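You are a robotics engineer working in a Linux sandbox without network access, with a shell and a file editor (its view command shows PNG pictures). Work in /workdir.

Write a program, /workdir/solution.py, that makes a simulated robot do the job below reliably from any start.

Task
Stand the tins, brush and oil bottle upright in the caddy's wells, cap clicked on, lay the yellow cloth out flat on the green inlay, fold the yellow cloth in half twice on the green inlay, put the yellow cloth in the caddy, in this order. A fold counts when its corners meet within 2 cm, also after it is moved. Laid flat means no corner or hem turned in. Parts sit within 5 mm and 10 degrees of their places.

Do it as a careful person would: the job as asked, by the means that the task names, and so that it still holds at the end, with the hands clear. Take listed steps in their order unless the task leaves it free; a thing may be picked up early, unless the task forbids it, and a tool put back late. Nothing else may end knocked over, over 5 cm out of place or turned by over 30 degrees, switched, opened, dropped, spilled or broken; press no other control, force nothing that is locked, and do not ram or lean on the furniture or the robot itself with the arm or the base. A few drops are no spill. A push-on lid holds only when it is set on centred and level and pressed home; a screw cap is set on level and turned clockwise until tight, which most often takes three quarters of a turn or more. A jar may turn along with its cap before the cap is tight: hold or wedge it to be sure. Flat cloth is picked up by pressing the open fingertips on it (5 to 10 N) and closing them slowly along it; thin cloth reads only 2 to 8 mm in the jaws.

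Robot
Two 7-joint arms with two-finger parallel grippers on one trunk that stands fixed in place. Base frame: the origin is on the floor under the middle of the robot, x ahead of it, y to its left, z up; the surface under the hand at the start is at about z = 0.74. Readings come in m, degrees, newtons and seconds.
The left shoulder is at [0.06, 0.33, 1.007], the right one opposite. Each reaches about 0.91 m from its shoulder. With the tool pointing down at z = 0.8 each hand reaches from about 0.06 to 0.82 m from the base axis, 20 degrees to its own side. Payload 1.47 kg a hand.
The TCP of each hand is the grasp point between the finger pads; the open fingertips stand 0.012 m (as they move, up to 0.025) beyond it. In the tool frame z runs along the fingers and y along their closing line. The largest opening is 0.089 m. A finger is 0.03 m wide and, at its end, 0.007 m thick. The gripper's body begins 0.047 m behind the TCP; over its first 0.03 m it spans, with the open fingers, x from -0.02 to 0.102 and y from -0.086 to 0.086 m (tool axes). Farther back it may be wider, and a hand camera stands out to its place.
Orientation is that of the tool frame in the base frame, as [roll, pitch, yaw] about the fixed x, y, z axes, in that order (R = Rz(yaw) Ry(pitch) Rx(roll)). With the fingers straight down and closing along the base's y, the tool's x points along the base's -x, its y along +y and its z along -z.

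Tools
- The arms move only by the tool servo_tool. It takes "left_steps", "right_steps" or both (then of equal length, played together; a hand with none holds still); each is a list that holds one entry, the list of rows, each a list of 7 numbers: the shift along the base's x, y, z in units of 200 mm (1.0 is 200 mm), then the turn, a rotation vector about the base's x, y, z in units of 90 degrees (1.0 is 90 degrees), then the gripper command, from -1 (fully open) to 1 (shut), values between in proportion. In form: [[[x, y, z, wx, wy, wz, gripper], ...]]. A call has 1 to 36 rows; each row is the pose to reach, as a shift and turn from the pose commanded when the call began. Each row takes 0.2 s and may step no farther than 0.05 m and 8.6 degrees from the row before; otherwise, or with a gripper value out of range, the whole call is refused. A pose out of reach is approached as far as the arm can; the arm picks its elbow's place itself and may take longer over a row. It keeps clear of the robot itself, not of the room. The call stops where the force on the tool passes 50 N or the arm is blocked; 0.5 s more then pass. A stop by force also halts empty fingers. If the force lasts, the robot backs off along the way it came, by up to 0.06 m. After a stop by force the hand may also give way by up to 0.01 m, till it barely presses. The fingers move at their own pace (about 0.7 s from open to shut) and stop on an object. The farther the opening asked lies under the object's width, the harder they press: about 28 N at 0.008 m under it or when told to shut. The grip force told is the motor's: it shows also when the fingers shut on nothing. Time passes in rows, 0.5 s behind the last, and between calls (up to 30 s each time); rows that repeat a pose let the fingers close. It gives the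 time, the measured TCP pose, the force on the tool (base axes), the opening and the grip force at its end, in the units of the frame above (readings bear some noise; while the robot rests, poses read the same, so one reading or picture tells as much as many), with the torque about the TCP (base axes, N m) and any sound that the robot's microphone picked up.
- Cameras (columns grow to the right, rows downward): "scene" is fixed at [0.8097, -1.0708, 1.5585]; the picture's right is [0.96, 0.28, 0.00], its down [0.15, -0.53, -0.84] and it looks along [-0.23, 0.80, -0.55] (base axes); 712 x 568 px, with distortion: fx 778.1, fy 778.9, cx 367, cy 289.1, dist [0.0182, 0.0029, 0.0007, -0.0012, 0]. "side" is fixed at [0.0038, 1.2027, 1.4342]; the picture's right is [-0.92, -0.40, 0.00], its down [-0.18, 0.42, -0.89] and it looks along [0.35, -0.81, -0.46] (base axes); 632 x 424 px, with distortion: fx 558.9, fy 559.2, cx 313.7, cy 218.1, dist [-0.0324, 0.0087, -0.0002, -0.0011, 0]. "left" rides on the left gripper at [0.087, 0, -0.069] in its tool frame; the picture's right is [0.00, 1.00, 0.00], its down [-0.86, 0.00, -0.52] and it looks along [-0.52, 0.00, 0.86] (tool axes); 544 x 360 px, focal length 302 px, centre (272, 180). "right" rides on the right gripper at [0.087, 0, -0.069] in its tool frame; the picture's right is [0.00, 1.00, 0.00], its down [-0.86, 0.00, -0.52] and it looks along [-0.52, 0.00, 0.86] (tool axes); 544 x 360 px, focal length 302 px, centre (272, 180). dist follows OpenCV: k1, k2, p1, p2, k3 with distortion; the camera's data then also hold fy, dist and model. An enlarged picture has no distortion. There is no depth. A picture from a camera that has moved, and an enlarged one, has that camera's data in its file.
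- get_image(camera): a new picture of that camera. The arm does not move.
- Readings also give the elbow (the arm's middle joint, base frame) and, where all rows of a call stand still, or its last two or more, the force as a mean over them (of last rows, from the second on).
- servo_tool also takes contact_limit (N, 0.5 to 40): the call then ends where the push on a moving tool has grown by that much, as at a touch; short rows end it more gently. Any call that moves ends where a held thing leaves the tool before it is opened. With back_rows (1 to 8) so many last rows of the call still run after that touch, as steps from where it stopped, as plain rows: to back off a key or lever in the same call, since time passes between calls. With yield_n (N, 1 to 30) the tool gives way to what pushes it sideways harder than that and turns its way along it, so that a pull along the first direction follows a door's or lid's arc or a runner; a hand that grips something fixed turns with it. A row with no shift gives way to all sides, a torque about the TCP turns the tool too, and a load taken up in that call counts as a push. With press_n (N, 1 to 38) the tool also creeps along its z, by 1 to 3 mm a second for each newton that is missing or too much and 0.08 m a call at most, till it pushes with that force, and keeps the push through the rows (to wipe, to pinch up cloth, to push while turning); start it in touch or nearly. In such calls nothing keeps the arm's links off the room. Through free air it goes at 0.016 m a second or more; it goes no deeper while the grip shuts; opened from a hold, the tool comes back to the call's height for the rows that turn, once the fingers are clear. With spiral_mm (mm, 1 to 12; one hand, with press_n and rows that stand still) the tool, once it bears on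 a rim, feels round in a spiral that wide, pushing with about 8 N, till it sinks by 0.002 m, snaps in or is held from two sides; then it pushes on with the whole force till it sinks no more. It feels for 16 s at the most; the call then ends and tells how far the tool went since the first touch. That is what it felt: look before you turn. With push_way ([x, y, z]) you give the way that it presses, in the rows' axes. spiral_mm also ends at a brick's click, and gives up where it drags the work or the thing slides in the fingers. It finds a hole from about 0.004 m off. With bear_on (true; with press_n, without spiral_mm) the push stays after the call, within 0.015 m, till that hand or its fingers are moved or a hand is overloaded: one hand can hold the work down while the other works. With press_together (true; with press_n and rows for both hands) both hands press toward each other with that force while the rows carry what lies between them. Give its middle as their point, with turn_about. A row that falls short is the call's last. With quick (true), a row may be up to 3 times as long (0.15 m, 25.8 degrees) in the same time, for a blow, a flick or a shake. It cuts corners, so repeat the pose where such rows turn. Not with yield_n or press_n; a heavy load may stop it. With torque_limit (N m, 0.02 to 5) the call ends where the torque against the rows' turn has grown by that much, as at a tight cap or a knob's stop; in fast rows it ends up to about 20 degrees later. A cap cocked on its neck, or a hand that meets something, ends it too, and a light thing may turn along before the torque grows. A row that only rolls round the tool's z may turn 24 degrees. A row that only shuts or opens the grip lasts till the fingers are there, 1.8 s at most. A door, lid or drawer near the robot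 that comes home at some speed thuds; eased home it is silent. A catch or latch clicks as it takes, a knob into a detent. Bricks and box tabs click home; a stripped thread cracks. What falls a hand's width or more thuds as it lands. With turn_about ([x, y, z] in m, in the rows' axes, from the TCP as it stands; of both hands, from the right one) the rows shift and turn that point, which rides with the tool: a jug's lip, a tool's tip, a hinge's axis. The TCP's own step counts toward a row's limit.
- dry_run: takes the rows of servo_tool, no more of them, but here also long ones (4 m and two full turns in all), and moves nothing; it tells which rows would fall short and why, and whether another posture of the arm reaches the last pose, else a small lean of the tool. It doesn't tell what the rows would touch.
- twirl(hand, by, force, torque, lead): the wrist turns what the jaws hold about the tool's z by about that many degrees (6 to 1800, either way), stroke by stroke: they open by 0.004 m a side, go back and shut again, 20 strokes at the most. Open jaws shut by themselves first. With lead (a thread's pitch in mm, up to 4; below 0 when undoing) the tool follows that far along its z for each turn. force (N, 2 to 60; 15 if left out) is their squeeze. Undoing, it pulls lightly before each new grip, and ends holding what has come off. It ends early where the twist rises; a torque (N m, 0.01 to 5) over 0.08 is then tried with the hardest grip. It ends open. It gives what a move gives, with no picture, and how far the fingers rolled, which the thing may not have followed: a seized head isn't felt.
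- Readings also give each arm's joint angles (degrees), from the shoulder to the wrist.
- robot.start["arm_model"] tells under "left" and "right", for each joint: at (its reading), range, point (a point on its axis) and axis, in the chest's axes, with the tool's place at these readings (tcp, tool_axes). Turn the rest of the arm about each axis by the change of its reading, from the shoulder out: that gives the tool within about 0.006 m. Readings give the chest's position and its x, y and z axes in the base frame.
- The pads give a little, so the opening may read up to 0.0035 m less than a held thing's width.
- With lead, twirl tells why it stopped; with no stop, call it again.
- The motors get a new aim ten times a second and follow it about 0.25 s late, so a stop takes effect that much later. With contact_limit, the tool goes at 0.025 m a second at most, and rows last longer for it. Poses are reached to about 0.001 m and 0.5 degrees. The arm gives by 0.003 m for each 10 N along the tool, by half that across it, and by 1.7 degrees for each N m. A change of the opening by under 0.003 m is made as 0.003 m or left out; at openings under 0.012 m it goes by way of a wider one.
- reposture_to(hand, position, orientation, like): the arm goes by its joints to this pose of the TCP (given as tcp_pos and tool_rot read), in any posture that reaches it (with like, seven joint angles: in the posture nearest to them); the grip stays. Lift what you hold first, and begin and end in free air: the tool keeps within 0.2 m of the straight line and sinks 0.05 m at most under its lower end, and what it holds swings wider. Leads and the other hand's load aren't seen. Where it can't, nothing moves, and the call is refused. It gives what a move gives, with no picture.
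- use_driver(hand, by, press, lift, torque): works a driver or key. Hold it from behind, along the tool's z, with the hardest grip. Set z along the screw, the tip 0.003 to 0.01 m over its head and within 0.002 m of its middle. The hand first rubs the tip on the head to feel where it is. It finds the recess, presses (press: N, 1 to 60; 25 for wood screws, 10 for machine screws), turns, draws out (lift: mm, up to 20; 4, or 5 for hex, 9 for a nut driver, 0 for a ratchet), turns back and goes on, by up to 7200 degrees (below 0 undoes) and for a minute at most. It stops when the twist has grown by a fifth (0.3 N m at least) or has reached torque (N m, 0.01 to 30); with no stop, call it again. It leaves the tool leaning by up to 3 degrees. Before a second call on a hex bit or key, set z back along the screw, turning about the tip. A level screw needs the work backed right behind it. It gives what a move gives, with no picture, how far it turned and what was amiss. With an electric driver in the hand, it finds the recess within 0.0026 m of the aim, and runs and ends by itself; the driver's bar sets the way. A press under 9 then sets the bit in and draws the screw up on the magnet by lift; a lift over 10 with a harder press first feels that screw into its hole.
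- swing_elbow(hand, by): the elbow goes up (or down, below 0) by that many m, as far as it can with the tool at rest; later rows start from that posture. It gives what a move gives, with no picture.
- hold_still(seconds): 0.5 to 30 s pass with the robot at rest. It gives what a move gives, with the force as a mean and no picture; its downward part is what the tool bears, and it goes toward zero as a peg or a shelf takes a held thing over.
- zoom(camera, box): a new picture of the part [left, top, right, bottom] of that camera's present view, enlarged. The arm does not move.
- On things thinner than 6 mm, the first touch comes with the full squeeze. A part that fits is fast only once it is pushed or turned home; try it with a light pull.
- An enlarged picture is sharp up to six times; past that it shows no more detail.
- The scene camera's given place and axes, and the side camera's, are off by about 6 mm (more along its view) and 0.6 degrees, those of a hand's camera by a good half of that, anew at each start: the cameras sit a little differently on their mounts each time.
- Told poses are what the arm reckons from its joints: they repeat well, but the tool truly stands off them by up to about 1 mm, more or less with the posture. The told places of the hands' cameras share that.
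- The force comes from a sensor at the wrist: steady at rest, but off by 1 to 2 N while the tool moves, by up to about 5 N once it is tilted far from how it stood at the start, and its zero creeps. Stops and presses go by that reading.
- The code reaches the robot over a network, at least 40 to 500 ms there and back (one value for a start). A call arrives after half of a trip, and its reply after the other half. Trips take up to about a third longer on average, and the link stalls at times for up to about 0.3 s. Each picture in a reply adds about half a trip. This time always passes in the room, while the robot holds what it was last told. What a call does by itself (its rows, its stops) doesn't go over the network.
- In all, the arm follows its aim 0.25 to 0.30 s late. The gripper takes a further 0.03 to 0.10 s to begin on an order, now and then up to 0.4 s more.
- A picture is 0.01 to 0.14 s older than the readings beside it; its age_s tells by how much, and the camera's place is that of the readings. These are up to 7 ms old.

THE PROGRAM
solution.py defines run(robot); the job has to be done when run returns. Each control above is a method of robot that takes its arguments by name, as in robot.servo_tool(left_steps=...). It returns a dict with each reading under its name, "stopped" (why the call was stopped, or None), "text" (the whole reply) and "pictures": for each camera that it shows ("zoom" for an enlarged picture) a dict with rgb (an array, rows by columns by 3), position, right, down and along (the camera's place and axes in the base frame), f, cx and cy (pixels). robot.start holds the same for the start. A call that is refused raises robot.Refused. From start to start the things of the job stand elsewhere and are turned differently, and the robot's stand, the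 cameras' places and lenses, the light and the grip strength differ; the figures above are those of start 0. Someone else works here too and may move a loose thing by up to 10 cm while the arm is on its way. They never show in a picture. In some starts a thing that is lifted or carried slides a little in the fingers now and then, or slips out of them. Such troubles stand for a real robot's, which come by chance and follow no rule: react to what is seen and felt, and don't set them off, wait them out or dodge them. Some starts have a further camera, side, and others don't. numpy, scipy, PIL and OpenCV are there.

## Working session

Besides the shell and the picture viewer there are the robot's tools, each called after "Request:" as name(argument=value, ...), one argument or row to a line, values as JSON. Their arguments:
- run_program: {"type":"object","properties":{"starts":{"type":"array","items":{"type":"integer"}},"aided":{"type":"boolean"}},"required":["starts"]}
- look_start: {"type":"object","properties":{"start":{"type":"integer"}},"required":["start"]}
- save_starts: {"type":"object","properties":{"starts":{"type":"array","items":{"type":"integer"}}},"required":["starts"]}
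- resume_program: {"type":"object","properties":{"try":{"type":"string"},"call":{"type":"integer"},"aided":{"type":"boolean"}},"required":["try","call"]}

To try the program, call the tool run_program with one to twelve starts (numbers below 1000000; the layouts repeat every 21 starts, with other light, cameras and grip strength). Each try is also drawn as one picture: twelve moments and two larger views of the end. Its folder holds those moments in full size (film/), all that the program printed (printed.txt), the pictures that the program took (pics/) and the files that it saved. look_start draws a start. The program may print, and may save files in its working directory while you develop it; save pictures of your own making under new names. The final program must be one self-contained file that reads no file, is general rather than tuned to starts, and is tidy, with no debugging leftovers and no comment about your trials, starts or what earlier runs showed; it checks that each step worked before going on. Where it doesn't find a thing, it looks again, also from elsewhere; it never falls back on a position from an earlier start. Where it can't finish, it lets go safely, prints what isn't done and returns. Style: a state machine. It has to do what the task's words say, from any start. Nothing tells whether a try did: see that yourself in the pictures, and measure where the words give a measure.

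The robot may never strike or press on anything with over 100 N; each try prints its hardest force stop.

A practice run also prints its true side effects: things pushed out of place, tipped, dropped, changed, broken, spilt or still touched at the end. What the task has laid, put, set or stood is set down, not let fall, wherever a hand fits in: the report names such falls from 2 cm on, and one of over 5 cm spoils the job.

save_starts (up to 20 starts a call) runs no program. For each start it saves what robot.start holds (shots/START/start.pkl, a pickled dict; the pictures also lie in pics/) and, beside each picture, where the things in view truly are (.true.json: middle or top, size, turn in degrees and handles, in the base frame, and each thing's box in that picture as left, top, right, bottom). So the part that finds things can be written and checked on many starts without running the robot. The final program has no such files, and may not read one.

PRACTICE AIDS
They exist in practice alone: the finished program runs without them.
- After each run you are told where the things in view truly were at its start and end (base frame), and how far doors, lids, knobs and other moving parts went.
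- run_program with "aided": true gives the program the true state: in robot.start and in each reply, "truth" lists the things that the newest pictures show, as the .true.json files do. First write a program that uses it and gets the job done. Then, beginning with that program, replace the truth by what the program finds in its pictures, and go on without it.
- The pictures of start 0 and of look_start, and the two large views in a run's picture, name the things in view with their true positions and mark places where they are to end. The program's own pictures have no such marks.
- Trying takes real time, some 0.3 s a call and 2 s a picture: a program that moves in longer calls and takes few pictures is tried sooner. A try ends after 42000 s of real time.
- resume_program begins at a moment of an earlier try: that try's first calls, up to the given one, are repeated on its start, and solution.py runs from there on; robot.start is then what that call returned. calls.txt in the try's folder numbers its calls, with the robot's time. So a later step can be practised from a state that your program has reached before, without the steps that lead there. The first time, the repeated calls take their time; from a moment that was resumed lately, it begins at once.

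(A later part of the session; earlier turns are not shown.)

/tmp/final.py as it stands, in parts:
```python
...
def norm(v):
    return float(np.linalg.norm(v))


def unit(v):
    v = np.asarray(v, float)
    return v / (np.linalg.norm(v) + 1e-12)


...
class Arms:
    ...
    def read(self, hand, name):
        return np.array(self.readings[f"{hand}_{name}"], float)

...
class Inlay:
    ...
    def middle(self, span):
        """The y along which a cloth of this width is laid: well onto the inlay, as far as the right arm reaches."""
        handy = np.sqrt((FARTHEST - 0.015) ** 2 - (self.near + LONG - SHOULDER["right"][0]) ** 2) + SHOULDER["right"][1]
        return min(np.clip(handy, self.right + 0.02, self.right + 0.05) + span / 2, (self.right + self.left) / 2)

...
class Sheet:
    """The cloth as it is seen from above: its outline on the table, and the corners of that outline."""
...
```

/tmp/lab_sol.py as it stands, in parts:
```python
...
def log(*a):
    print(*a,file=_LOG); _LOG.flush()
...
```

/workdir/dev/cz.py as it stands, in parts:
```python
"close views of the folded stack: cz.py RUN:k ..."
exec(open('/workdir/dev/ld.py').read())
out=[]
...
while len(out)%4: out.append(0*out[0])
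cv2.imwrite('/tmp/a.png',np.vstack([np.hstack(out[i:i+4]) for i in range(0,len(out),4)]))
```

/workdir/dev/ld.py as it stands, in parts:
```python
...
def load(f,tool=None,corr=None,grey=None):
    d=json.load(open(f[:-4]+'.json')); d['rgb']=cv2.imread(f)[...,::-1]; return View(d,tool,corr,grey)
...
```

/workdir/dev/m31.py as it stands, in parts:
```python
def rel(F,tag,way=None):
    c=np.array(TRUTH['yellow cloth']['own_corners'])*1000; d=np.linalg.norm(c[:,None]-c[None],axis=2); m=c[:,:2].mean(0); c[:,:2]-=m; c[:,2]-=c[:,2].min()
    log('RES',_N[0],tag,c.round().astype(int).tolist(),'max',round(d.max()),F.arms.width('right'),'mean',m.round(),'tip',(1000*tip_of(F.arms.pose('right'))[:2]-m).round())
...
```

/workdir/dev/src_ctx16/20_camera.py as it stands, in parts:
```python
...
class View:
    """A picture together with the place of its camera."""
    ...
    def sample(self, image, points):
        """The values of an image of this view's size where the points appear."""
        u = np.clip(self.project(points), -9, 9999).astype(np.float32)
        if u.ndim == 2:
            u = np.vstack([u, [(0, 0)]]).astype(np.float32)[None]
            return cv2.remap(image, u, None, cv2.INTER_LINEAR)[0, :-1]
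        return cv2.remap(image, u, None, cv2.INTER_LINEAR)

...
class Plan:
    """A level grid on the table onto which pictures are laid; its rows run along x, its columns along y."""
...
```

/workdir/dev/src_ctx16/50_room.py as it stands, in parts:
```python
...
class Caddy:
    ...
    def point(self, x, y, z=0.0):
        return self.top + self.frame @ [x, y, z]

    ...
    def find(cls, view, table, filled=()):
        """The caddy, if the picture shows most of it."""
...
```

```bash
cd /workdir; cat > /tmp/edge.py <<'E'
exec(open('/workdir/dev/ld.py').read())
ends={'107_start62':[[0.65,-0.165,0.749],[0.65,-0.174,0.75],[0.643,-0.154,0.749],[0.643,-0.156,0.747]],
'107_start66':[[0.545,-0.213,0.748],[0.548,-0.213,0.747],[0.542,-0.224,0.748],[0.544,-0.228,0.76]],
'107_start67':[[0.74,-0.108,0.747],[0.737,-0.118,0.752],[0.732,-0.106,0.756],[0.732,-0.106,0.749]],
'107_start68':[[0.595,-0.222,0.749],[0.595,-0.223,0.748],[0.589,-0.231,0.746],[0.593,-0.222,0.751]]}
fs=sorted(glob.glob('/workdir/runs/*/k*_tray.pkl'))[9:]
out=[]
for f in fs:
    run=f.split('/')[3]
    try:
        (views,o),t=pickle.load(open(f,'rb'))
        v=View.__new__(View); v.__dict__.update(views[0])
        c=np.array(t['own_corners'] if t else ends[run])
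        plan=Plan(c.mean(0)[:2]-0.26,c.mean(0)[:2]+0.26,0.001); S=Sheet.find([v],plan,0.749)
    except Exception as e: print(run,e); continue
    end=int(c[:,0].mean()>S.middle[0]); corner=S.point(end,1)
    along=unit(S.point(1-end,1)-corner); inward=unit(S.point(end,0)-corner)
    light=np.log(v.rgb[...,:2].astype(np.float32).sum(-1)+1)
    u=np.arange(0.012,0.075,0.001); d=np.arange(0.0,0.042,0.0005); best=[]
    for s in np.arange(-0.16,0.081,0.02):
        P=corner+u[:,None,None]*along+(d[None,:]+s*(u[:,None]-0.012))[...,None]*inward
        g=v.sample(light,np.concatenate([P,np.full(P.shape[:2]+(1,),0.749)],-1))
        gr=ndimage.gaussian_filter1d(g,1.6,axis=1,order=1)*2
        gr=gr-ndimage.gaussian_filter1d(np.clip(gr,-0.02,0.02),8,axis=1)
        m=np.percentile(gr,35,axis=0); m[(d+s*0.063<0.004)|(d<0.006)|(d>0.038)]=0
        best.append((m.max(),d[m.argmax()],s))
    b=max(best); dd=np.linalg.norm(c[:,None]-c[None],axis=2)
    print(run,f'step {b[0]*100:.2f} at {b[1]*1000:.1f} slope {b[2]:.2f} | depth',np.round((c[:,:2]-corner)@inward*1000).astype(int).tolist(),'along',np.round((c[:,:2]-corner)@along*1000).astype(int).tolist(),'z',np.round((c[:,2]-0.745)*1000).astype(int).tolist(),round(dd.max()*1000))
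    uu,d2=np.meshgrid(np.arange(-0.01,0.08,0.0005),np.arange(-0.01,0.05,0.0005),indexing='ij'); P=corner+uu[...,None]*along+d2[...,None]*inward
    g=v.sample(light,np.concatenate([P,np.full(P.shape[:2]+(1,),0.749)],-1)); im=np.clip(150+(g-np.median(g))*400,0,255).astype(np.uint8); im=np.ascontiguousarray(im)
    cv2.putText(im,run.replace('_start',':'),(3,12),0,0.4,255,1); out.append(im)
while len(out)%12: out.append(0*out[0])
cv2.imwrite('/tmp/a.png',np.vstack([np.hstack(out[i:i+12]) for i in range(0,len(out),12)]))
E
time python3 /tmp/edge.py; grep -n "def likeness" -A32 src/40_shapes.py; grep -n "def colours" -B3 -A22 src/20_camera.py; grep -n "def tones" -A12 src/20_camera.py; grep -n "^BOTTLE" -A3 src/*.py; grep -n "def search" -A25 src/50_room.py;  grep -n "class Caddy" -A22 src/*.py
```

```text
048_start11 step 3.01 at 19.0 slope -0.08 | depth [4, 21, 21, 22] along [14, 6, 2, 7] z [2, 10, 1, 11] 22
048_start12 step 4.44 at 6.0 slope -0.02 | depth [2, 1, 5, 8] along [8, 11, 7, 5] z [7, 5, 2, 7] 9
048_start15 step 5.03 at 29.5 slope -0.14 | depth [34, 11, 3, 2] along [4, 17, 20, 20] z [1, 3, 4, 5] 37
048_start19 step 3.78 at 12.5 slope -0.00 | depth [1, 17, 33, 8] along [1, 10, -5, 0] z [9, 18, 1, 1] 34
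048_start3 step 4.87 at 28.0 slope -0.08 | depth [31, 20, 3, 20] along [1, 2, 5, 7] z [4, 1, 5, 4] 28
048_start9 step 2.60 at 34.5 slope -0.16 | depth [3, 4, 36, 17] along [15, 19, 1, 12] z [1, 7, 9, 1] 39
059_start9 step 3.74 at 14.0 slope -0.06 | depth [14, 8, -2, 13] along [4, 6, 5, 7] z [8, 1, 5, 7] 16
061_start13 step 2.50 at 28.5 slope -0.16 | depth [1, 21, 26, 17] along [10, 7, 3, 4] z [6, 5, 9, 1] 27
061_start18 step 7.41 at 15.5 slope -0.08 | depth [0, 10, 16, 9] along [5, 18, 6, 1] z [12, 19, 19, 9] 20
061_start22 step 1.14 at 34.0 slope -0.14 | depth [15, 22, 8, 13] along [8, 6, 7, 13] z [1, 17, 21, 1] 22
061_start4 step 4.30 at 11.5 slope -0.06 | depth [13, 13, 0, 7] along [2, 5, 10, 5] z [1, 5, 4, 2] 16
061_start7 step 3.05 at 19.5 slope -0.08 | depth [4, 3, 25, 11] along [12, 13, 10, 9] z [9, 11, 19, 1] 24
069_start7 step 0.26 at 33.0 slope -0.00 | depth [1, 1, 8, 4] along [10, 6, 7, 7] z [8, 9, 21, 2] 19
078_start27 step 0.22 at 29.5 slope -0.10 | depth [11, 18, 3, 5] along [4, 15, 21, 20] z [12, 5, 8, 8] 21
078_start30 step 4.73 at 8.0 slope -0.00 | depth [11, 10, 1, 8] along [-2, 7, 4, 1] z [1, 9, 1, 1] 12
078_start30 step 1.01 at 10.0 slope -0.08 | depth [4, 12, -1, 4] along [1, 1, 4, 4] z [1, 10, 3, 2] 16
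078_start32 step 2.15 at 26.5 slope -0.12 | depth [24, 30, 0, 18] along [2, 5, 11, 6] z [2, 5, 1, 3] 31
078_start33 step 3.13 at 18.0 slope 0.02 | depth [14, 23, 2, 3] along [0, 3, 2, 2] z [1, 12, 8, 6] 21
083_start9 step 3.03 at 17.0 slope -0.00 | depth [15, 19, -4, 15] along [-3, 14, 31, 3] z [1, 7, 1, 3] 40
090_start0 step 5.89 at 13.0 slope -0.02 | depth [20, 17, 1, 15] along [-2, 6, 2, 9] z [1, 17, 8, 1] 21
090_start11 step 6.29 at 16.0 slope -0.08 | depth [10, 17, 1, 5] along [-1, 3, 5, 3] z [3, 6, 8, 7] 16
090_start13 step 2.43 at 15.5 slope -0.04 | depth [2, 3, 6, 16] along [3, 6, 0, 0] z [9, 7, 1, 4] 15
090_start18 step 4.26 at 14.5 slope -0.02 | depth [3, 4, 6, 19] along [9, 10, 5, 4] z [3, 2, 1, 16] 22
090_start2 step 2.71 at 13.5 slope -0.00 | depth [2, 2, 5, 15] along [2, 3, -2, 0] z [7, 1, 1, 11] 16
090_start5 step 6.20 at 14.5 slope -0.00 | depth [9, 18, 2, 6] along [-2, 1, 4, 5] z [1, 4, 9, 4] 17
090_start6 step 0.20 at 33.5 slope -0.02 | depth [4, 6, 11, 7] along [2, 6, 0, 1] z [8, 4, 1, 8] 10
090_start9 step 0.36 at 26.0 slope 0.08 | depth [8, 2, 0, 3] along [-2, 2, 2, 3] z [2, 6, 3, 2] 9
105_start44 step 0.65 at 8.0 slope -0.02 | depth [1, 3, 12, 18] along [3, 5, 2, 6] z [5, 3, 1, 6] 17
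105_start46 step 2.36 at 14.5 slope -0.02 | depth [1, 2, 11, 16] along [4, 5, 1, 4] z [8, 6, 5, 8] 15
105_start48 step 5.18 at 16.5 slope -0.06 | depth [10, 28, 1, 4] along [-3, 11, 3, 3] z [1, 15, 6, 4] 30
107_start62 step 3.44 at 17.5 slope -0.06 | depth [14, 23, 2, 4] along [0, 1, 5, 6] z [4, 5, 4, 2] 21
107_start66 step 6.42 at 16.0 slope -0.02 | depth [3, 3, 14, 18] along [5, 8, 2, 4] z [3, 2, 3, 15] 20
107_start67 step 5.57 at 15.0 slope -0.02 | depth [7, 16, 4, 4] along [-3, 1, 4, 4] z [2, 7, 11, 4] 14
107_start68 step 0.18 at 25.0 slope -0.10 | depth [2, 3, 10, 2] along [4, 4, -3, 2] z [4, 3, 1, 6] 11
67:    def likeness(self, view, centres, axis):
68-        """How well the picture's colours suit the shape at each centre: 1 is all of it and nothing round it."""
69-        points, normals, areas, colours = self.skin
70-        frame = frame_about(axis)
71-        facing = normals @ frame.T @ unit(view.position - centres.mean(0))
72-        beside = points + 0.004 * normals
73-        rim = ((np.abs(facing) < 0.3)
74-               & ((np.linalg.norm(beside[:, :2], axis=1) > self.radius) | (np.abs(beside[:, 2]) > self.length / 2)))
75-        known = np.isin(colours, list(view.colours))
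76-        score = np.zeros(len(centres))
77-        for offsets, weights, sign in ((points, areas * np.maximum(facing - 0.2, 0), 1), (beside, areas * rim, -0.8)):
78-            total = (weights * known).sum() + 0.6 * (weights * ~known).sum() + 1e-12
79-            for colour in set(colours[known & (weights > 0)]):
80-                chosen = (colours == colour) & (weights > 0)
81-                values = view.sample(view.colours[colour], centres[:, None] + offsets[chosen] @ frame.T)
82-                score += sign * values @ weights[chosen] / total
83-        return score
84-
85-    def half_height(self, axis):
86-        return self.length / 2 if standing(axis) else self.lying_height
87-
88-    def distance(self, place, points):
89-        """From each point to the cylinders that enclose the shape's stretches."""
90-        along = (points - place[0]) @ place[1]
91-        off = np.linalg.norm(points - place[0] - along[..., None] * place[1], axis=-1)
92-        along, off = along[..., None], off[..., None]
93-        return beyond(np.stack([np.maximum(self.heights[:-1] - along, along - self.heights[1:]),
94-                                off - np.maximum(self.radii[:-1], self.radii[1:])], -1)).min(-1)
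95-
96-    def rims(self, place):
97-        """Points round the shape's widest cylinder."""
98-        points = np.vstack([ring(s * self.length * UP, self.radius, 12)[0] for s in (-0.5, -0.17, 0.17, 0.5)])
99-        return place[0] + points @ frame_about(place[1]).T
72-        return cv2.GaussianBlur(self.rgb.astype(np.float32), (0, 0), 0.9) / np.float32(self.rgb.mean() + 10)
73-
74-    @functools.cached_property
75:    def colours(self):
76-        """How far each pixel is of each named colour (0 to 1), with the table's colour taken as grey."""
77-        r, g, b, light = shares(self.rgb * (100 / self.grey))
78-        light = light / 100
79-        plain = ramp(np.abs(r - g), 0.07, 0.04) * ramp(np.abs(r - b - 0.02), 0.1, 0.06)
80-        maps = {"red": ramp(r - g, 0.15, 0.25),
81-                "yellow": ramp(r - b, 0.1, 0.2) * ramp(r - g, 0.22, 0.16) * ramp(r - g, -0.02, 0.03),
82-                "cream": plain * ramp(light + 8 * (r - b), 1.45, 1.95),
83-                "black": plain * ramp(light, 0.75, 0.5),
84-                "steel": plain * ramp(light, 0.5, 0.8),
85-                "tan": ramp(r - b, 0.05, 0.1) * ramp(r - b, 0.28, 0.22) * ramp(r - g, 0.0, 0.03),
86-                "blue": ramp(b - r, 0.12, 0.2) * ramp(b - g, 0.05, 0.11),
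87-                "teal": ramp(b - r, 0.06, 0.11) * ramp(g - r, 0.04, 0.08) * ramp(b - g, 0.08, 0.05),
88-                "green": ramp(g - r, 0.03, 0.08) * ramp(g - b, 0.015, 0.045)}
89-        return {name: (image * self.clear).astype(np.float32) for name, image in maps.items()}
90-
91-    @functools.cached_property
92-    def clear(self):
93-        """1 in the picture, but 0 where a hand camera's own fingers may hide the room."""
94-        mask = np.zeros(self.rgb.shape[:2], np.uint8)
95-        if self.tool is not None:
96-            half, tip = self.tool[6] / 2, tip_length(self.tool[6])
97-            for s in (-1, 1):
71:    def tones(self):
72-        return cv2.GaussianBlur(self.rgb.astype(np.float32), (0, 0), 0.9) / np.float32(self.rgb.mean() + 10)
73-
74-    @functools.cached_property
75-    def colours(self):
76-        """How far each pixel is of each named colour (0 to 1), with the table's colour taken as grey."""
77-        r, g, b, light = shares(self.rgb * (100 / self.grey))
78-        light = light / 100
79-        plain = ramp(np.abs(r - g), 0.07, 0.04) * ramp(np.abs(r - b - 0.02), 0.1, 0.06)
80-        maps = {"red": ramp(r - g, 0.15, 0.25),
81-                "yellow": ramp(r - b, 0.1, 0.2) * ramp(r - g, 0.22, 0.16) * ramp(r - g, -0.02, 0.03),
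82-                "cream": plain * ramp(light + 8 * (r - b), 1.45, 1.95),
83-                "black": plain * ramp(light, 0.75, 0.5),
src/40_shapes.py:152:BOTTLE = Shape("oil bottle", [(0, 15.6, "yellow"), (22.2, 15.6, "yellow"), (50.8, 15.6, "cream"),
src/40_shapes.py-153-                              (55.3, 15.6, "yellow"), (62.5, 11.8, "yellow"), (67.9, 6, "yellow"), (72.3, 6, "yellow"),
src/40_shapes.py-154-                              (83.6, 2.1, "yellow"), (83.6, 0, "yellow")], Hold(0.03, 0.031, 0.042, 0.03))
src/40_shapes.py-155-CAP = Shape("bottle cap", [(0, 6.3, "hole"), (0, 9, "black"), (21, 9, "black"), (22, 8, "black"), (22, 0, "black")],
133:    def search(self, shape, views):
134-        """Places where the shape may rest, by the pictures' colours: [(likeness, place)], best first."""
135-        grid = np.stack(np.meshgrid(*[np.linspace(-1, 1, 7)] * 2), -1).reshape(-1, 2)
136-
137-        def best_near(xy, axis, span):
138-            centres = self.resting(shape, xy + span * grid, axis)
139-            seeing = [view for view in views if view.sees(centres).mean() > 0.7]
140-            scores = sum((shape.likeness(view, centres, axis) for view in seeing), np.zeros(len(grid)))
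141-            return scores.max() / (len(seeing) + 0.3 * (len(views) > 1) + 1e-9), (centres[np.argmax(scores)], axis)
142-
143-        found, tried = [], collections.defaultdict(list)
144-        for (view, pixel, height), axis in itertools.product(self.seeds(shape, views), shape.resting_axes()):
145-            spot = view.on_level(pixel, self.table + shape.half_height(axis) + height * axis[2]) - height * axis
146-            if all(norm(spot - other) > 0.005 for other in tried[tuple(axis)]):
147-                tried[tuple(axis)].append(spot)
148-                found.append(best_near(spot[:2], axis, 0.01))
149-        found = [max((best_near(centre[:2], turning(np.radians(turn) * UP) @ axis, 0.003) for turn in (0, -5, 5)), key=lambda f: f[0])
150-                 for _, (centre, axis) in sorted(found, key=lambda f: -f[0])[:16]]
151-        return sorted(found, key=lambda f: -f[0])
src/50_room.py:7:class Caddy:
src/50_room.py-8-    """Its own axes start in the middle of its top: x runs along the wells, y from them across the tray."""
src/50_room.py-9-
src/50_room.py-10-    HALF = np.array([0.125, 0.1325])
src/50_room.py-11-    HEIGHT, DEPTH, WALL = 0.026, 0.021, 0.005
src/50_room.py-12-    TRAY_EDGE, WELL_ROW = -0.0625, -0.0975
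src/50_room.py-13-    WELLS = {POLISH: (-0.089, 0.0255), WAX: (-0.02, 0.021), BOTTLE: (0.042, 0.0169), BRUSH: (0.098, 0.0079)}
src/50_room.py-14-
src/50_room.py-15-    def __init__(self, top, yaw):
src/50_room.py-16-        self.top, self.yaw = np.array(top, float), yaw
src/50_room.py-17-        self.frame = turning(np.radians(yaw) * UP)
src/50_room.py-18-
src/50_room.py-19-    def point(self, x, y, z=0.0):
src/50_room.py-20-        return self.top + self.frame @ [x, y, z]
src/50_room.py-21-
src/50_room.py-22-    def local(self, points):
src/50_room.py-23-        return (points - self.top) @ self.frame
src/50_room.py-24-
src/50_room.py-25-    def well(self, shape):
src/50_room.py-26-        """The middle of the floor of the shape's well."""
src/50_room.py-27-        return self.point(self.WELLS[shape][0], self.WELL_ROW, -self.DEPTH)
src/50_room.py-28-
src/50_room.py-29-    def tray(self, x=0.0, y=0.0):
real	0m2.688s
user	0m2.475s
sys	0m0.322s
```

View /tmp/a.png

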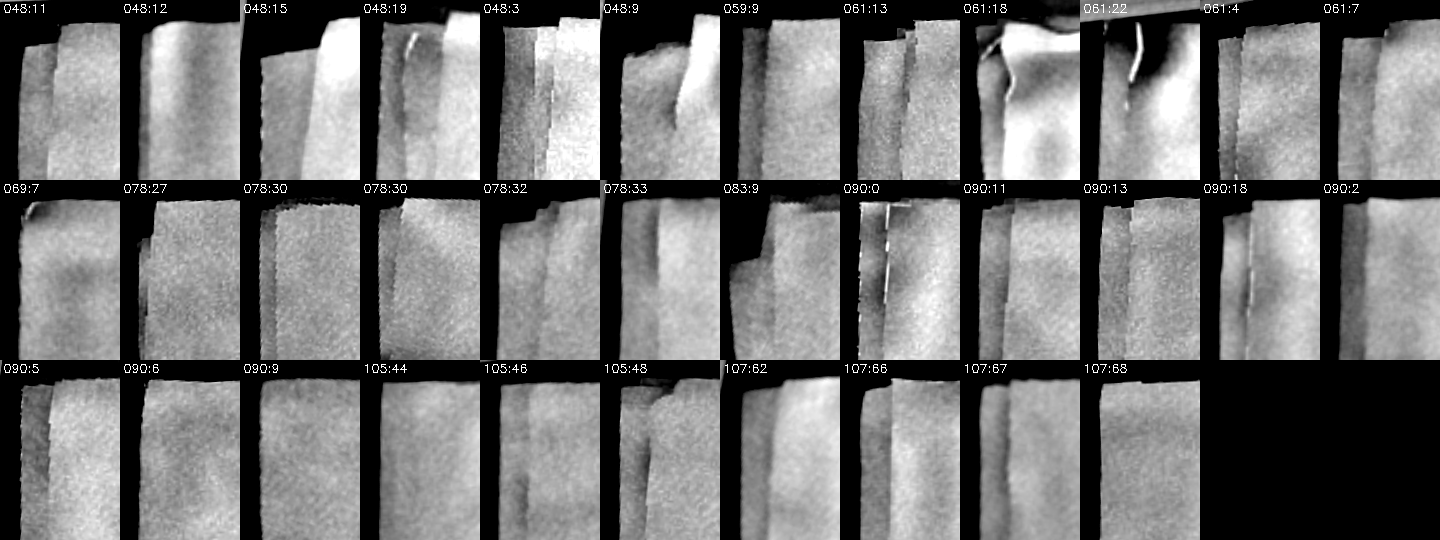

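View /workdir/runs/107_start58/pics/099_right.png

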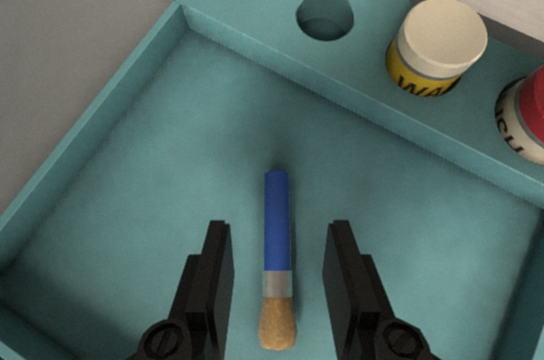

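```bash
cd /workdir; cat > /tmp/b.py <<'E'
exec(open('/workdir/dev/ld.py').read())
import json
fs=sorted(glob.glob('/workdir/runs/107_start58/pics/*_right.json'))
out=[]
for f in fs[:5]+fs[-8:]:
    j=json.load(open(f)); im=cv2.imread(f.replace('.json','.png'))
    p=np.array([0.408,-0.391,0.782])-j['position']; z=p@j['along']; u=int(j['cx']+j['f']*(p@j['right'])/z); v=int(j['cy']+j['f']*(p@j['down'])/z)
    if z>0 and 40<u<500 and 40<v<320:
        c=cv2.resize(im[v-40:v+40,u-40:u+40],(320,320),interpolation=cv2.INTER_CUBIC); cv2.putText(c,f[-14:],(3,14),0,0.5,(255,255,255),1); out.append(c)
        print(f[-14:],im[v-8:v+9:4,u,::-1].tolist(),np.median(im[v-40:v+40,u-40:u+40].reshape(-1,3),0)[::-1])
cv2.imwrite('/tmp/a.png',np.hstack(out[:5]))
E
python3 /tmp/b.py; grep "survey" runs/107_start58/log.txt | head -8 | cut -c1-150; grep -h "survey 1 oil" runs/107_start*/log.txt | cut -c1-60 | sort | uniq -c | sort -k5 | head -40; sed -n 108,272p src/65_stower.py
```

```text
000_right.json [[243, 190, 96], [237, 188, 97], [255, 213, 118], [255, 218, 124], [214, 168, 91]] [157. 149. 136.]
007_right.json [[255, 248, 222], [249, 208, 115], [255, 235, 141], [255, 241, 159], [255, 232, 136]] [148. 139. 125.]
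321_right.json [[255, 246, 224], [251, 212, 120], [253, 223, 132], [252, 221, 140], [253, 221, 130]] [142. 135. 122.]
323_right.json [[241, 210, 157], [255, 231, 133], [255, 250, 169], [255, 255, 192], [255, 246, 154]] [162. 153. 139.]
327_right.json [[178, 136, 68], [227, 176, 89], [251, 225, 142], [253, 249, 208], [249, 235, 161]] [148. 141. 130.]
   survey 1 polish tin [(np.float64(0.83), [0.453, -0.178, 0.763])]
   survey 1 wax tin [(np.float64(0.81), [0.471, -0.379, 0.764])]
   survey 1 brush [(np.float64(0.71), [0.481, -0.036, 0.75])]
   survey 1 oil bottle [(np.float64(0.46), [0.407, -0.391, 0.783])]
   survey 1 bottle cap [(np.float64(0.69), [0.459, -0.279, 0.75])]
   survey 1 oil bottle [(np.float64(0.47), [0.407, -0.391, 0.783])]
   survey 1 bottle cap [(np.float64(0.72), [0.459, -0.279, 0.75])]
   survey 2 oil bottle [(np.float64(0.37), [0.407, -0.391, 0.783])]
      1    survey 1 oil bottle [(np.float64(0.43), [0.407, -0.391, 0
      2    survey 1 oil bottle [(np.float64(0.44), [0.407, -0.391, 0
      1    survey 1 oil bottle [(np.float64(0.45), [0.407, -0.391, 0
      2    survey 1 oil bottle [(np.float64(0.46), [0.407, -0.391, 0
      1    survey 1 oil bottle [(np.float64(0.46), [0.407, -0.392, 0
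      2    survey 1 oil bottle [(np.float64(0.47), [0.407, -0.391, 0
      2    survey 1 oil bottle [(np.float64(0.47), [0.407, -0.392, 0
      2    survey 1 oil bottle [(np.float64(0.48), [0.407, -0.391, 0
      2    survey 1 oil bottle [(np.float64(0.49), [0.407, -0.391, 0
      1    survey 1 oil bottle [(np.float64(0.49), [0.407, -0.392, 0
      1    survey 1 oil bottle [(np.float64(0.61), [0.386, -0.314, 0
      1    survey 1 oil bottle [(np.float64(0.61), [0.427, -0.478, 0
      1    survey 1 oil bottle [(np.float64(0.61), [0.474, -0.4, 0.7
      1    survey 1 oil bottle [(np.float64(0.62), [0.382, -0.198, 0
      1    survey 1 oil bottle [(np.float64(0.62), [0.385, -0.314, 0
      1    survey 1 oil bottle [(np.float64(0.62), [0.386, -0.314, 0
      1    survey 1 oil bottle [(np.float64(0.62), [0.457, -0.323, 0
      1    survey 1 oil bottle [(np.float64(0.62), [0.458, -0.323, 0
      1    survey 1 oil bottle [(np.float64(0.63), [0.471, -0.32, 0.
      1    survey 1 oil bottle [(np.float64(0.63), [0.474, -0.401, 0
      1    survey 1 oil bottle [(np.float64(0.64), [0.433, -0.341, 0
      1    survey 1 oil bottle [(np.float64(0.65), [0.473, -0.215, 0
      1    survey 1 oil bottle [(np.float64(0.66), [0.481, -0.375, 0
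      1    survey 1 oil bottle [(np.float64(0.67), [0.473, -0.215, 0
      1    survey 1 oil bottle [(np.float64(0.68), [0.525, -0.349, 0
      1    survey 1 oil bottle [(np.float64(0.72), [0.539, -0.287, 0
        """Whether there is a way for the part to its goal, or first into the tray, lying or standing so that it can go on."""
        room, start, goal = self.room, self.room.places[shape], self.room.goal(shape)
        planner = Planner(room, shape)

        def route_to(place, mouth):
            for _, width, take, put in planner.grips(start, place)[:10]:
                way = planner.way(start, moved(take, opening=width), moved(put, opening=width), mouth)
                if way and self.arms.can_follow({"right": [way[0], take] + way + [put]}):
                    return Route(width, take, way, put, start, place)
            return None

        route = route_to(goal, room.goal(BOTTLE)[0][2] + BOTTLE.length / 2 if shape is CAP else room.caddy.top[2])
        if route is None:
            for place in planner.stopovers(start, goal)[:6]:
                route = route or route_to(place, room.caddy.top[2])
        route and log('   route', shape.name, 'take', np.round(route.take, 3).tolist(), 'put', np.round(route.put, 3).tolist(), 'way z', [round(float(q[2]), 3) for q in route.way], np.round(route.goal[1], 2))  #DBG
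        self.route = route
        return route is not None

    def nudge(self, shape):
        """Draws a part that cannot be taken where it lies toward more room, with the shut fingertips on top of it."""
        room, arms, (centre, axis) = self.room, self.arms, self.room.places[shape]
        top, options = centre + shape.half_height(axis) * UP, []
        bearing = max(range(0, 360, 15), key=lambda a: room.clearance(centre + at(0.03 * heading(a), 0.03), without=shape)
                      + 0.3 * (room.caddy.over_tray(centre + at(0.04 * heading(a), 0)) == room.caddy.over_tray(centre)))
        way = at(heading(bearing), 0)
        for face, lean in itertools.product(range(-135, 136, 15), (0, 12, 24)):
            q = by_tip("right", top, face, -lean * way[:2])
            q = moved(q, UP * (top[2] - lowest(q)))
            gap = min(room.clearance(*hand_spheres(moved(q, by)), without=shape) for by in (0 * UP, 0.03 * UP, 0.022 * way))
            options += [(strain("right", q) + lean / 20 - 200 * min(gap, 0.01), q)] * (gap > 0.002)
        if shape.half_height(axis) > 0.025 or not options:
            raise Trouble(f"no way was found to carry the {shape.name}")
        q = min(options, key=lambda o: o[0])[1]
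        log('   NUDGE', bearing, q.round(3))  #DBG
        self.scout.travel({"right": moved(q, 0.012 * UP)})
        arms.move({"right": [moved(q, -0.004 * UP)]}, step=0.003, contact_limit=2.5)
        arms.move({"right": [moved(arms.pose("right"), 0.022 * way)]}, step=0.003)
        arms.shift("right", 0.04 * UP, step=0.01)

    def holds(self):
        return (self.route is not None and self.arms.opening["right"] < self.route.width
                and -0.005 < self.arms.width("right") - self.route.width < 0.004)

    def pick(self, shape):
        """Takes the part after a last look at it; returns its place in the tool's axes."""
        arms, route = self.arms, self.route
        top = shape.rims(route.start)[:, 2].max()
        self.scout.travel({"right": moved(route.take, UP * (top + 0.016 - lowest(route.take)))})
        close = self.close_up(self.eyes.look("right"), shape, route.start)
        place, share = shape.fit(route.start, [close], above=self.hidden_below(route.start))
        off = at((place[0] - route.start[0])[:2], 0)
        log('   hover', np.round(off * 1000, 1), round(np.degrees(np.arccos(min(1, place[1] @ route.start[1]))), 1), round(share, 2))  #DBG
        if share < (0.4 if norm(off) < 0.003 else 0.6) or place[1] @ route.start[1] < 0.99:
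            raise Trouble(f"the {shape.name} has moved")
        off *= 0.5 if norm(off) < 0.0025 else 1
        take = moved(route.take, off)
        arms.move({"right": [moved(arms.pose("right"), off), take]}, step=0.005, contact_limit=5)
        if arms.pose("right")[2] > take[2] + 0.003:
            raise Trouble(f"the fingers met something at the {shape.name}")
        arms.move({"right": [moved(take, opening=route.width - 0.008)] * 2})
        if not self.holds():
            raise Trouble(f"the jaws missed the {shape.name}")
        del self.room.places[shape]
        frame = arms.frame("right")
        return (route.start[0] + off - arms.read("right", "tcp_pos")) @ frame, route.start[1] @ frame

    def carry(self, shape):
        way = [moved(q, opening=self.arms.opening["right"]) for q in self.route.way]
        self.arms.go({"right": way[:1] * 2 + way[1:]}, step=0.025, turn=6)
        if not self.holds():
            raise Trouble(f"the {shape.name} has slipped out")

    def held_place(self, held):
        frame = self.arms.frame("right")
        return self.arms.read("right", "tcp_pos") + frame @ held[0], frame @ held[1]

    def regard_held(self, shape, held):
        """The part's place in the tool's axes as the camera shows it now."""
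        frame, place = self.arms.frame("right"), self.held_place(held)
        close = self.close_up(self.eyes.look("right"), shape, place)
        seen, share = shape.fit(place, [close], (0.004, 0.0002, 0.006, 0.002, 0.12, 0.002), 0.008, frame)
        shift, tilt = seen[0] - place[0], np.degrees(np.arccos(min(1, seen[1] @ place[1])))
        log('   held', np.round(shift @ frame * 1000, 1), round(tilt, 1), round(share, 2)); logtruth(shape, place); logtruth(shape, seen)  #DBG
        if share < 0.5 or (norm(shift) < 0.002 and tilt < 3):
            return held
        return (seen[0] - self.arms.read("right", "tcp_pos")) @ frame, seen[1] @ frame

    def pose_for(self, held, goal):
        """The pose near the present one that has the held part at the goal."""
        now, (_, axis) = self.arms.pose("right"), self.held_place(held)
        frame = turning(np.cross(axis, goal[1])) @ self.arms.frame("right")
        face, lean = face_and_lean(frame, now[3])
        return pose(goal[0] - frame @ held[0], face, lean, now[6])

    def lower(self, put):
        """Goes down to a pose until the part bears; returns how far above the pose it came to rest."""
        arms = self.arms
        arms.move({"right": [moved(put, z=arms.pose("right")[2])]}, step=0.005)
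        arms.move({"right": [moved(put, -0.0015 * UP)]}, step=0.004, contact_limit=4)
        return arms.pose("right")[2] - put[2]

    def put(self, shape, held, goal):
        """Lowers the held part onto the goal; a broad one feels its way into its well if it lands on the rim."""
        arms, put, in_tray = self.arms, self.pose_for(held, goal), self.room.caddy.over_tray(goal[0])
        short = self.lower(put)
        log('   put short', round(short * 1000, 1))  #DBG
        for width in (4, 7) if shape.hold.width > 0.02 and not in_tray else ():
            if short > 0.009 and self.holds():
                arms.move({"right": [arms.pose("right")] * 2}, press_n=8, push_way=[0, 0, -1], spiral_mm=width)
                if arms.pose("right")[2] - put[2] < short - 0.0015:
                    self.lower(moved(arms.pose("right"), z=put[2]))
                short = arms.pose("right")[2] - put[2]
                log('   spiral short', round(short * 1000, 1))  #DBG
        if not self.holds():
            raise Trouble(f"the {shape.name} has slipped out")
        if short > (0.018 if in_tray else 0.009):
            raise Trouble(f"the {shape.name} does not go home")
        self.let_go()
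        self.room.places[shape] = goal

    def let_go(self):
        """Opens the jaws a little and draws them straight up."""
        arms = self.arms
        here = moved(arms.pose("right"), opening=max(arms.opening["right"], arms.width("right") + 0.012))
        arms.move({"right": [here, here]})
        self.route = None
        arms.go({"right": [moved(here, 0.012 * UP), moved(here, UP * max(0.02, self.room.table + 0.11 - lowest(here)))]},
                step=0.02)

    def put_back(self):
        """Takes what the hand holds back the way it came, and sets it down where it was taken."""
        now = self.arms.pose("right")
        way = [moved(q, 0.008 * UP, opening=now[6]) for q in self.route.way]
        nearest = min(range(len(way)), key=lambda k: norm((way[k] - now)[:2]))
        self.arms.go({"right": [moved(now, z=max(now[2], way[nearest][2]))] + way[nearest::-1]}, step=0.025, turn=6)
        self.lower(moved(self.route.take, -0.004 * UP, opening=now[6]))
        self.let_go()

    def is_home(self, shape, slants=(35, 20, -25)):
        """Looks whether the part stands upright at its goal, with the caddy where it was."""
        goal = self.room.goal(shape)
        view = self.scout.view_of("right", goal[0], 0.24, slants)
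        if view is None:
            return False
        spread = (0.003, 0.003, 0.003 if shape is CAP else 0.0005, 0.05, 0.05, 0.05)
        (centre, axis), share = shape.fit(goal, [self.close_up(view, shape, goal)], spread, above=self.hidden_below(goal))
        log('   CHECK', np.round((centre - goal[0]) * 1000, 1), np.round(axis, 3), share); logtruth(shape, (centre, axis))  #DBG
        return (share > 0.5 and norm(centre - goal[0]) < 0.0045 and axis[2] > np.cos(np.radians(8))
                and self.scout.caddy_stands(view, 0.3, 0.005))

    def press_cap(self):
        """Presses the cap with the shut fingertips, harder and harder, until it is heard to snap."""
        arms, top = self.arms, self.room.goal(CAP)[0] + UP * CAP.length / 2
        over = by_tip("right", top + 0.015 * UP, 0.0)
        self.scout.travel({"right": over})
        if not arms.move({"right": [moved(over, -0.022 * UP)]}, step=0.003, contact_limit=3):
            raise Trouble("the fingers did not meet the cap")
        before = arms.snaps
        for force in (10, 19, 28, 38, 38):
            if arms.snaps == before:
                eased = moved(arms.pose("right"), at(np.clip(0.0005 * arms.force("right")[:2], -0.003, 0.003), 0))
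                arms.move({"right": [eased] * 6}, press_n=force, push_way=[0, 0, -1])
        arms.shift("right", 0.05 * UP)
        return arms.snaps > before
```

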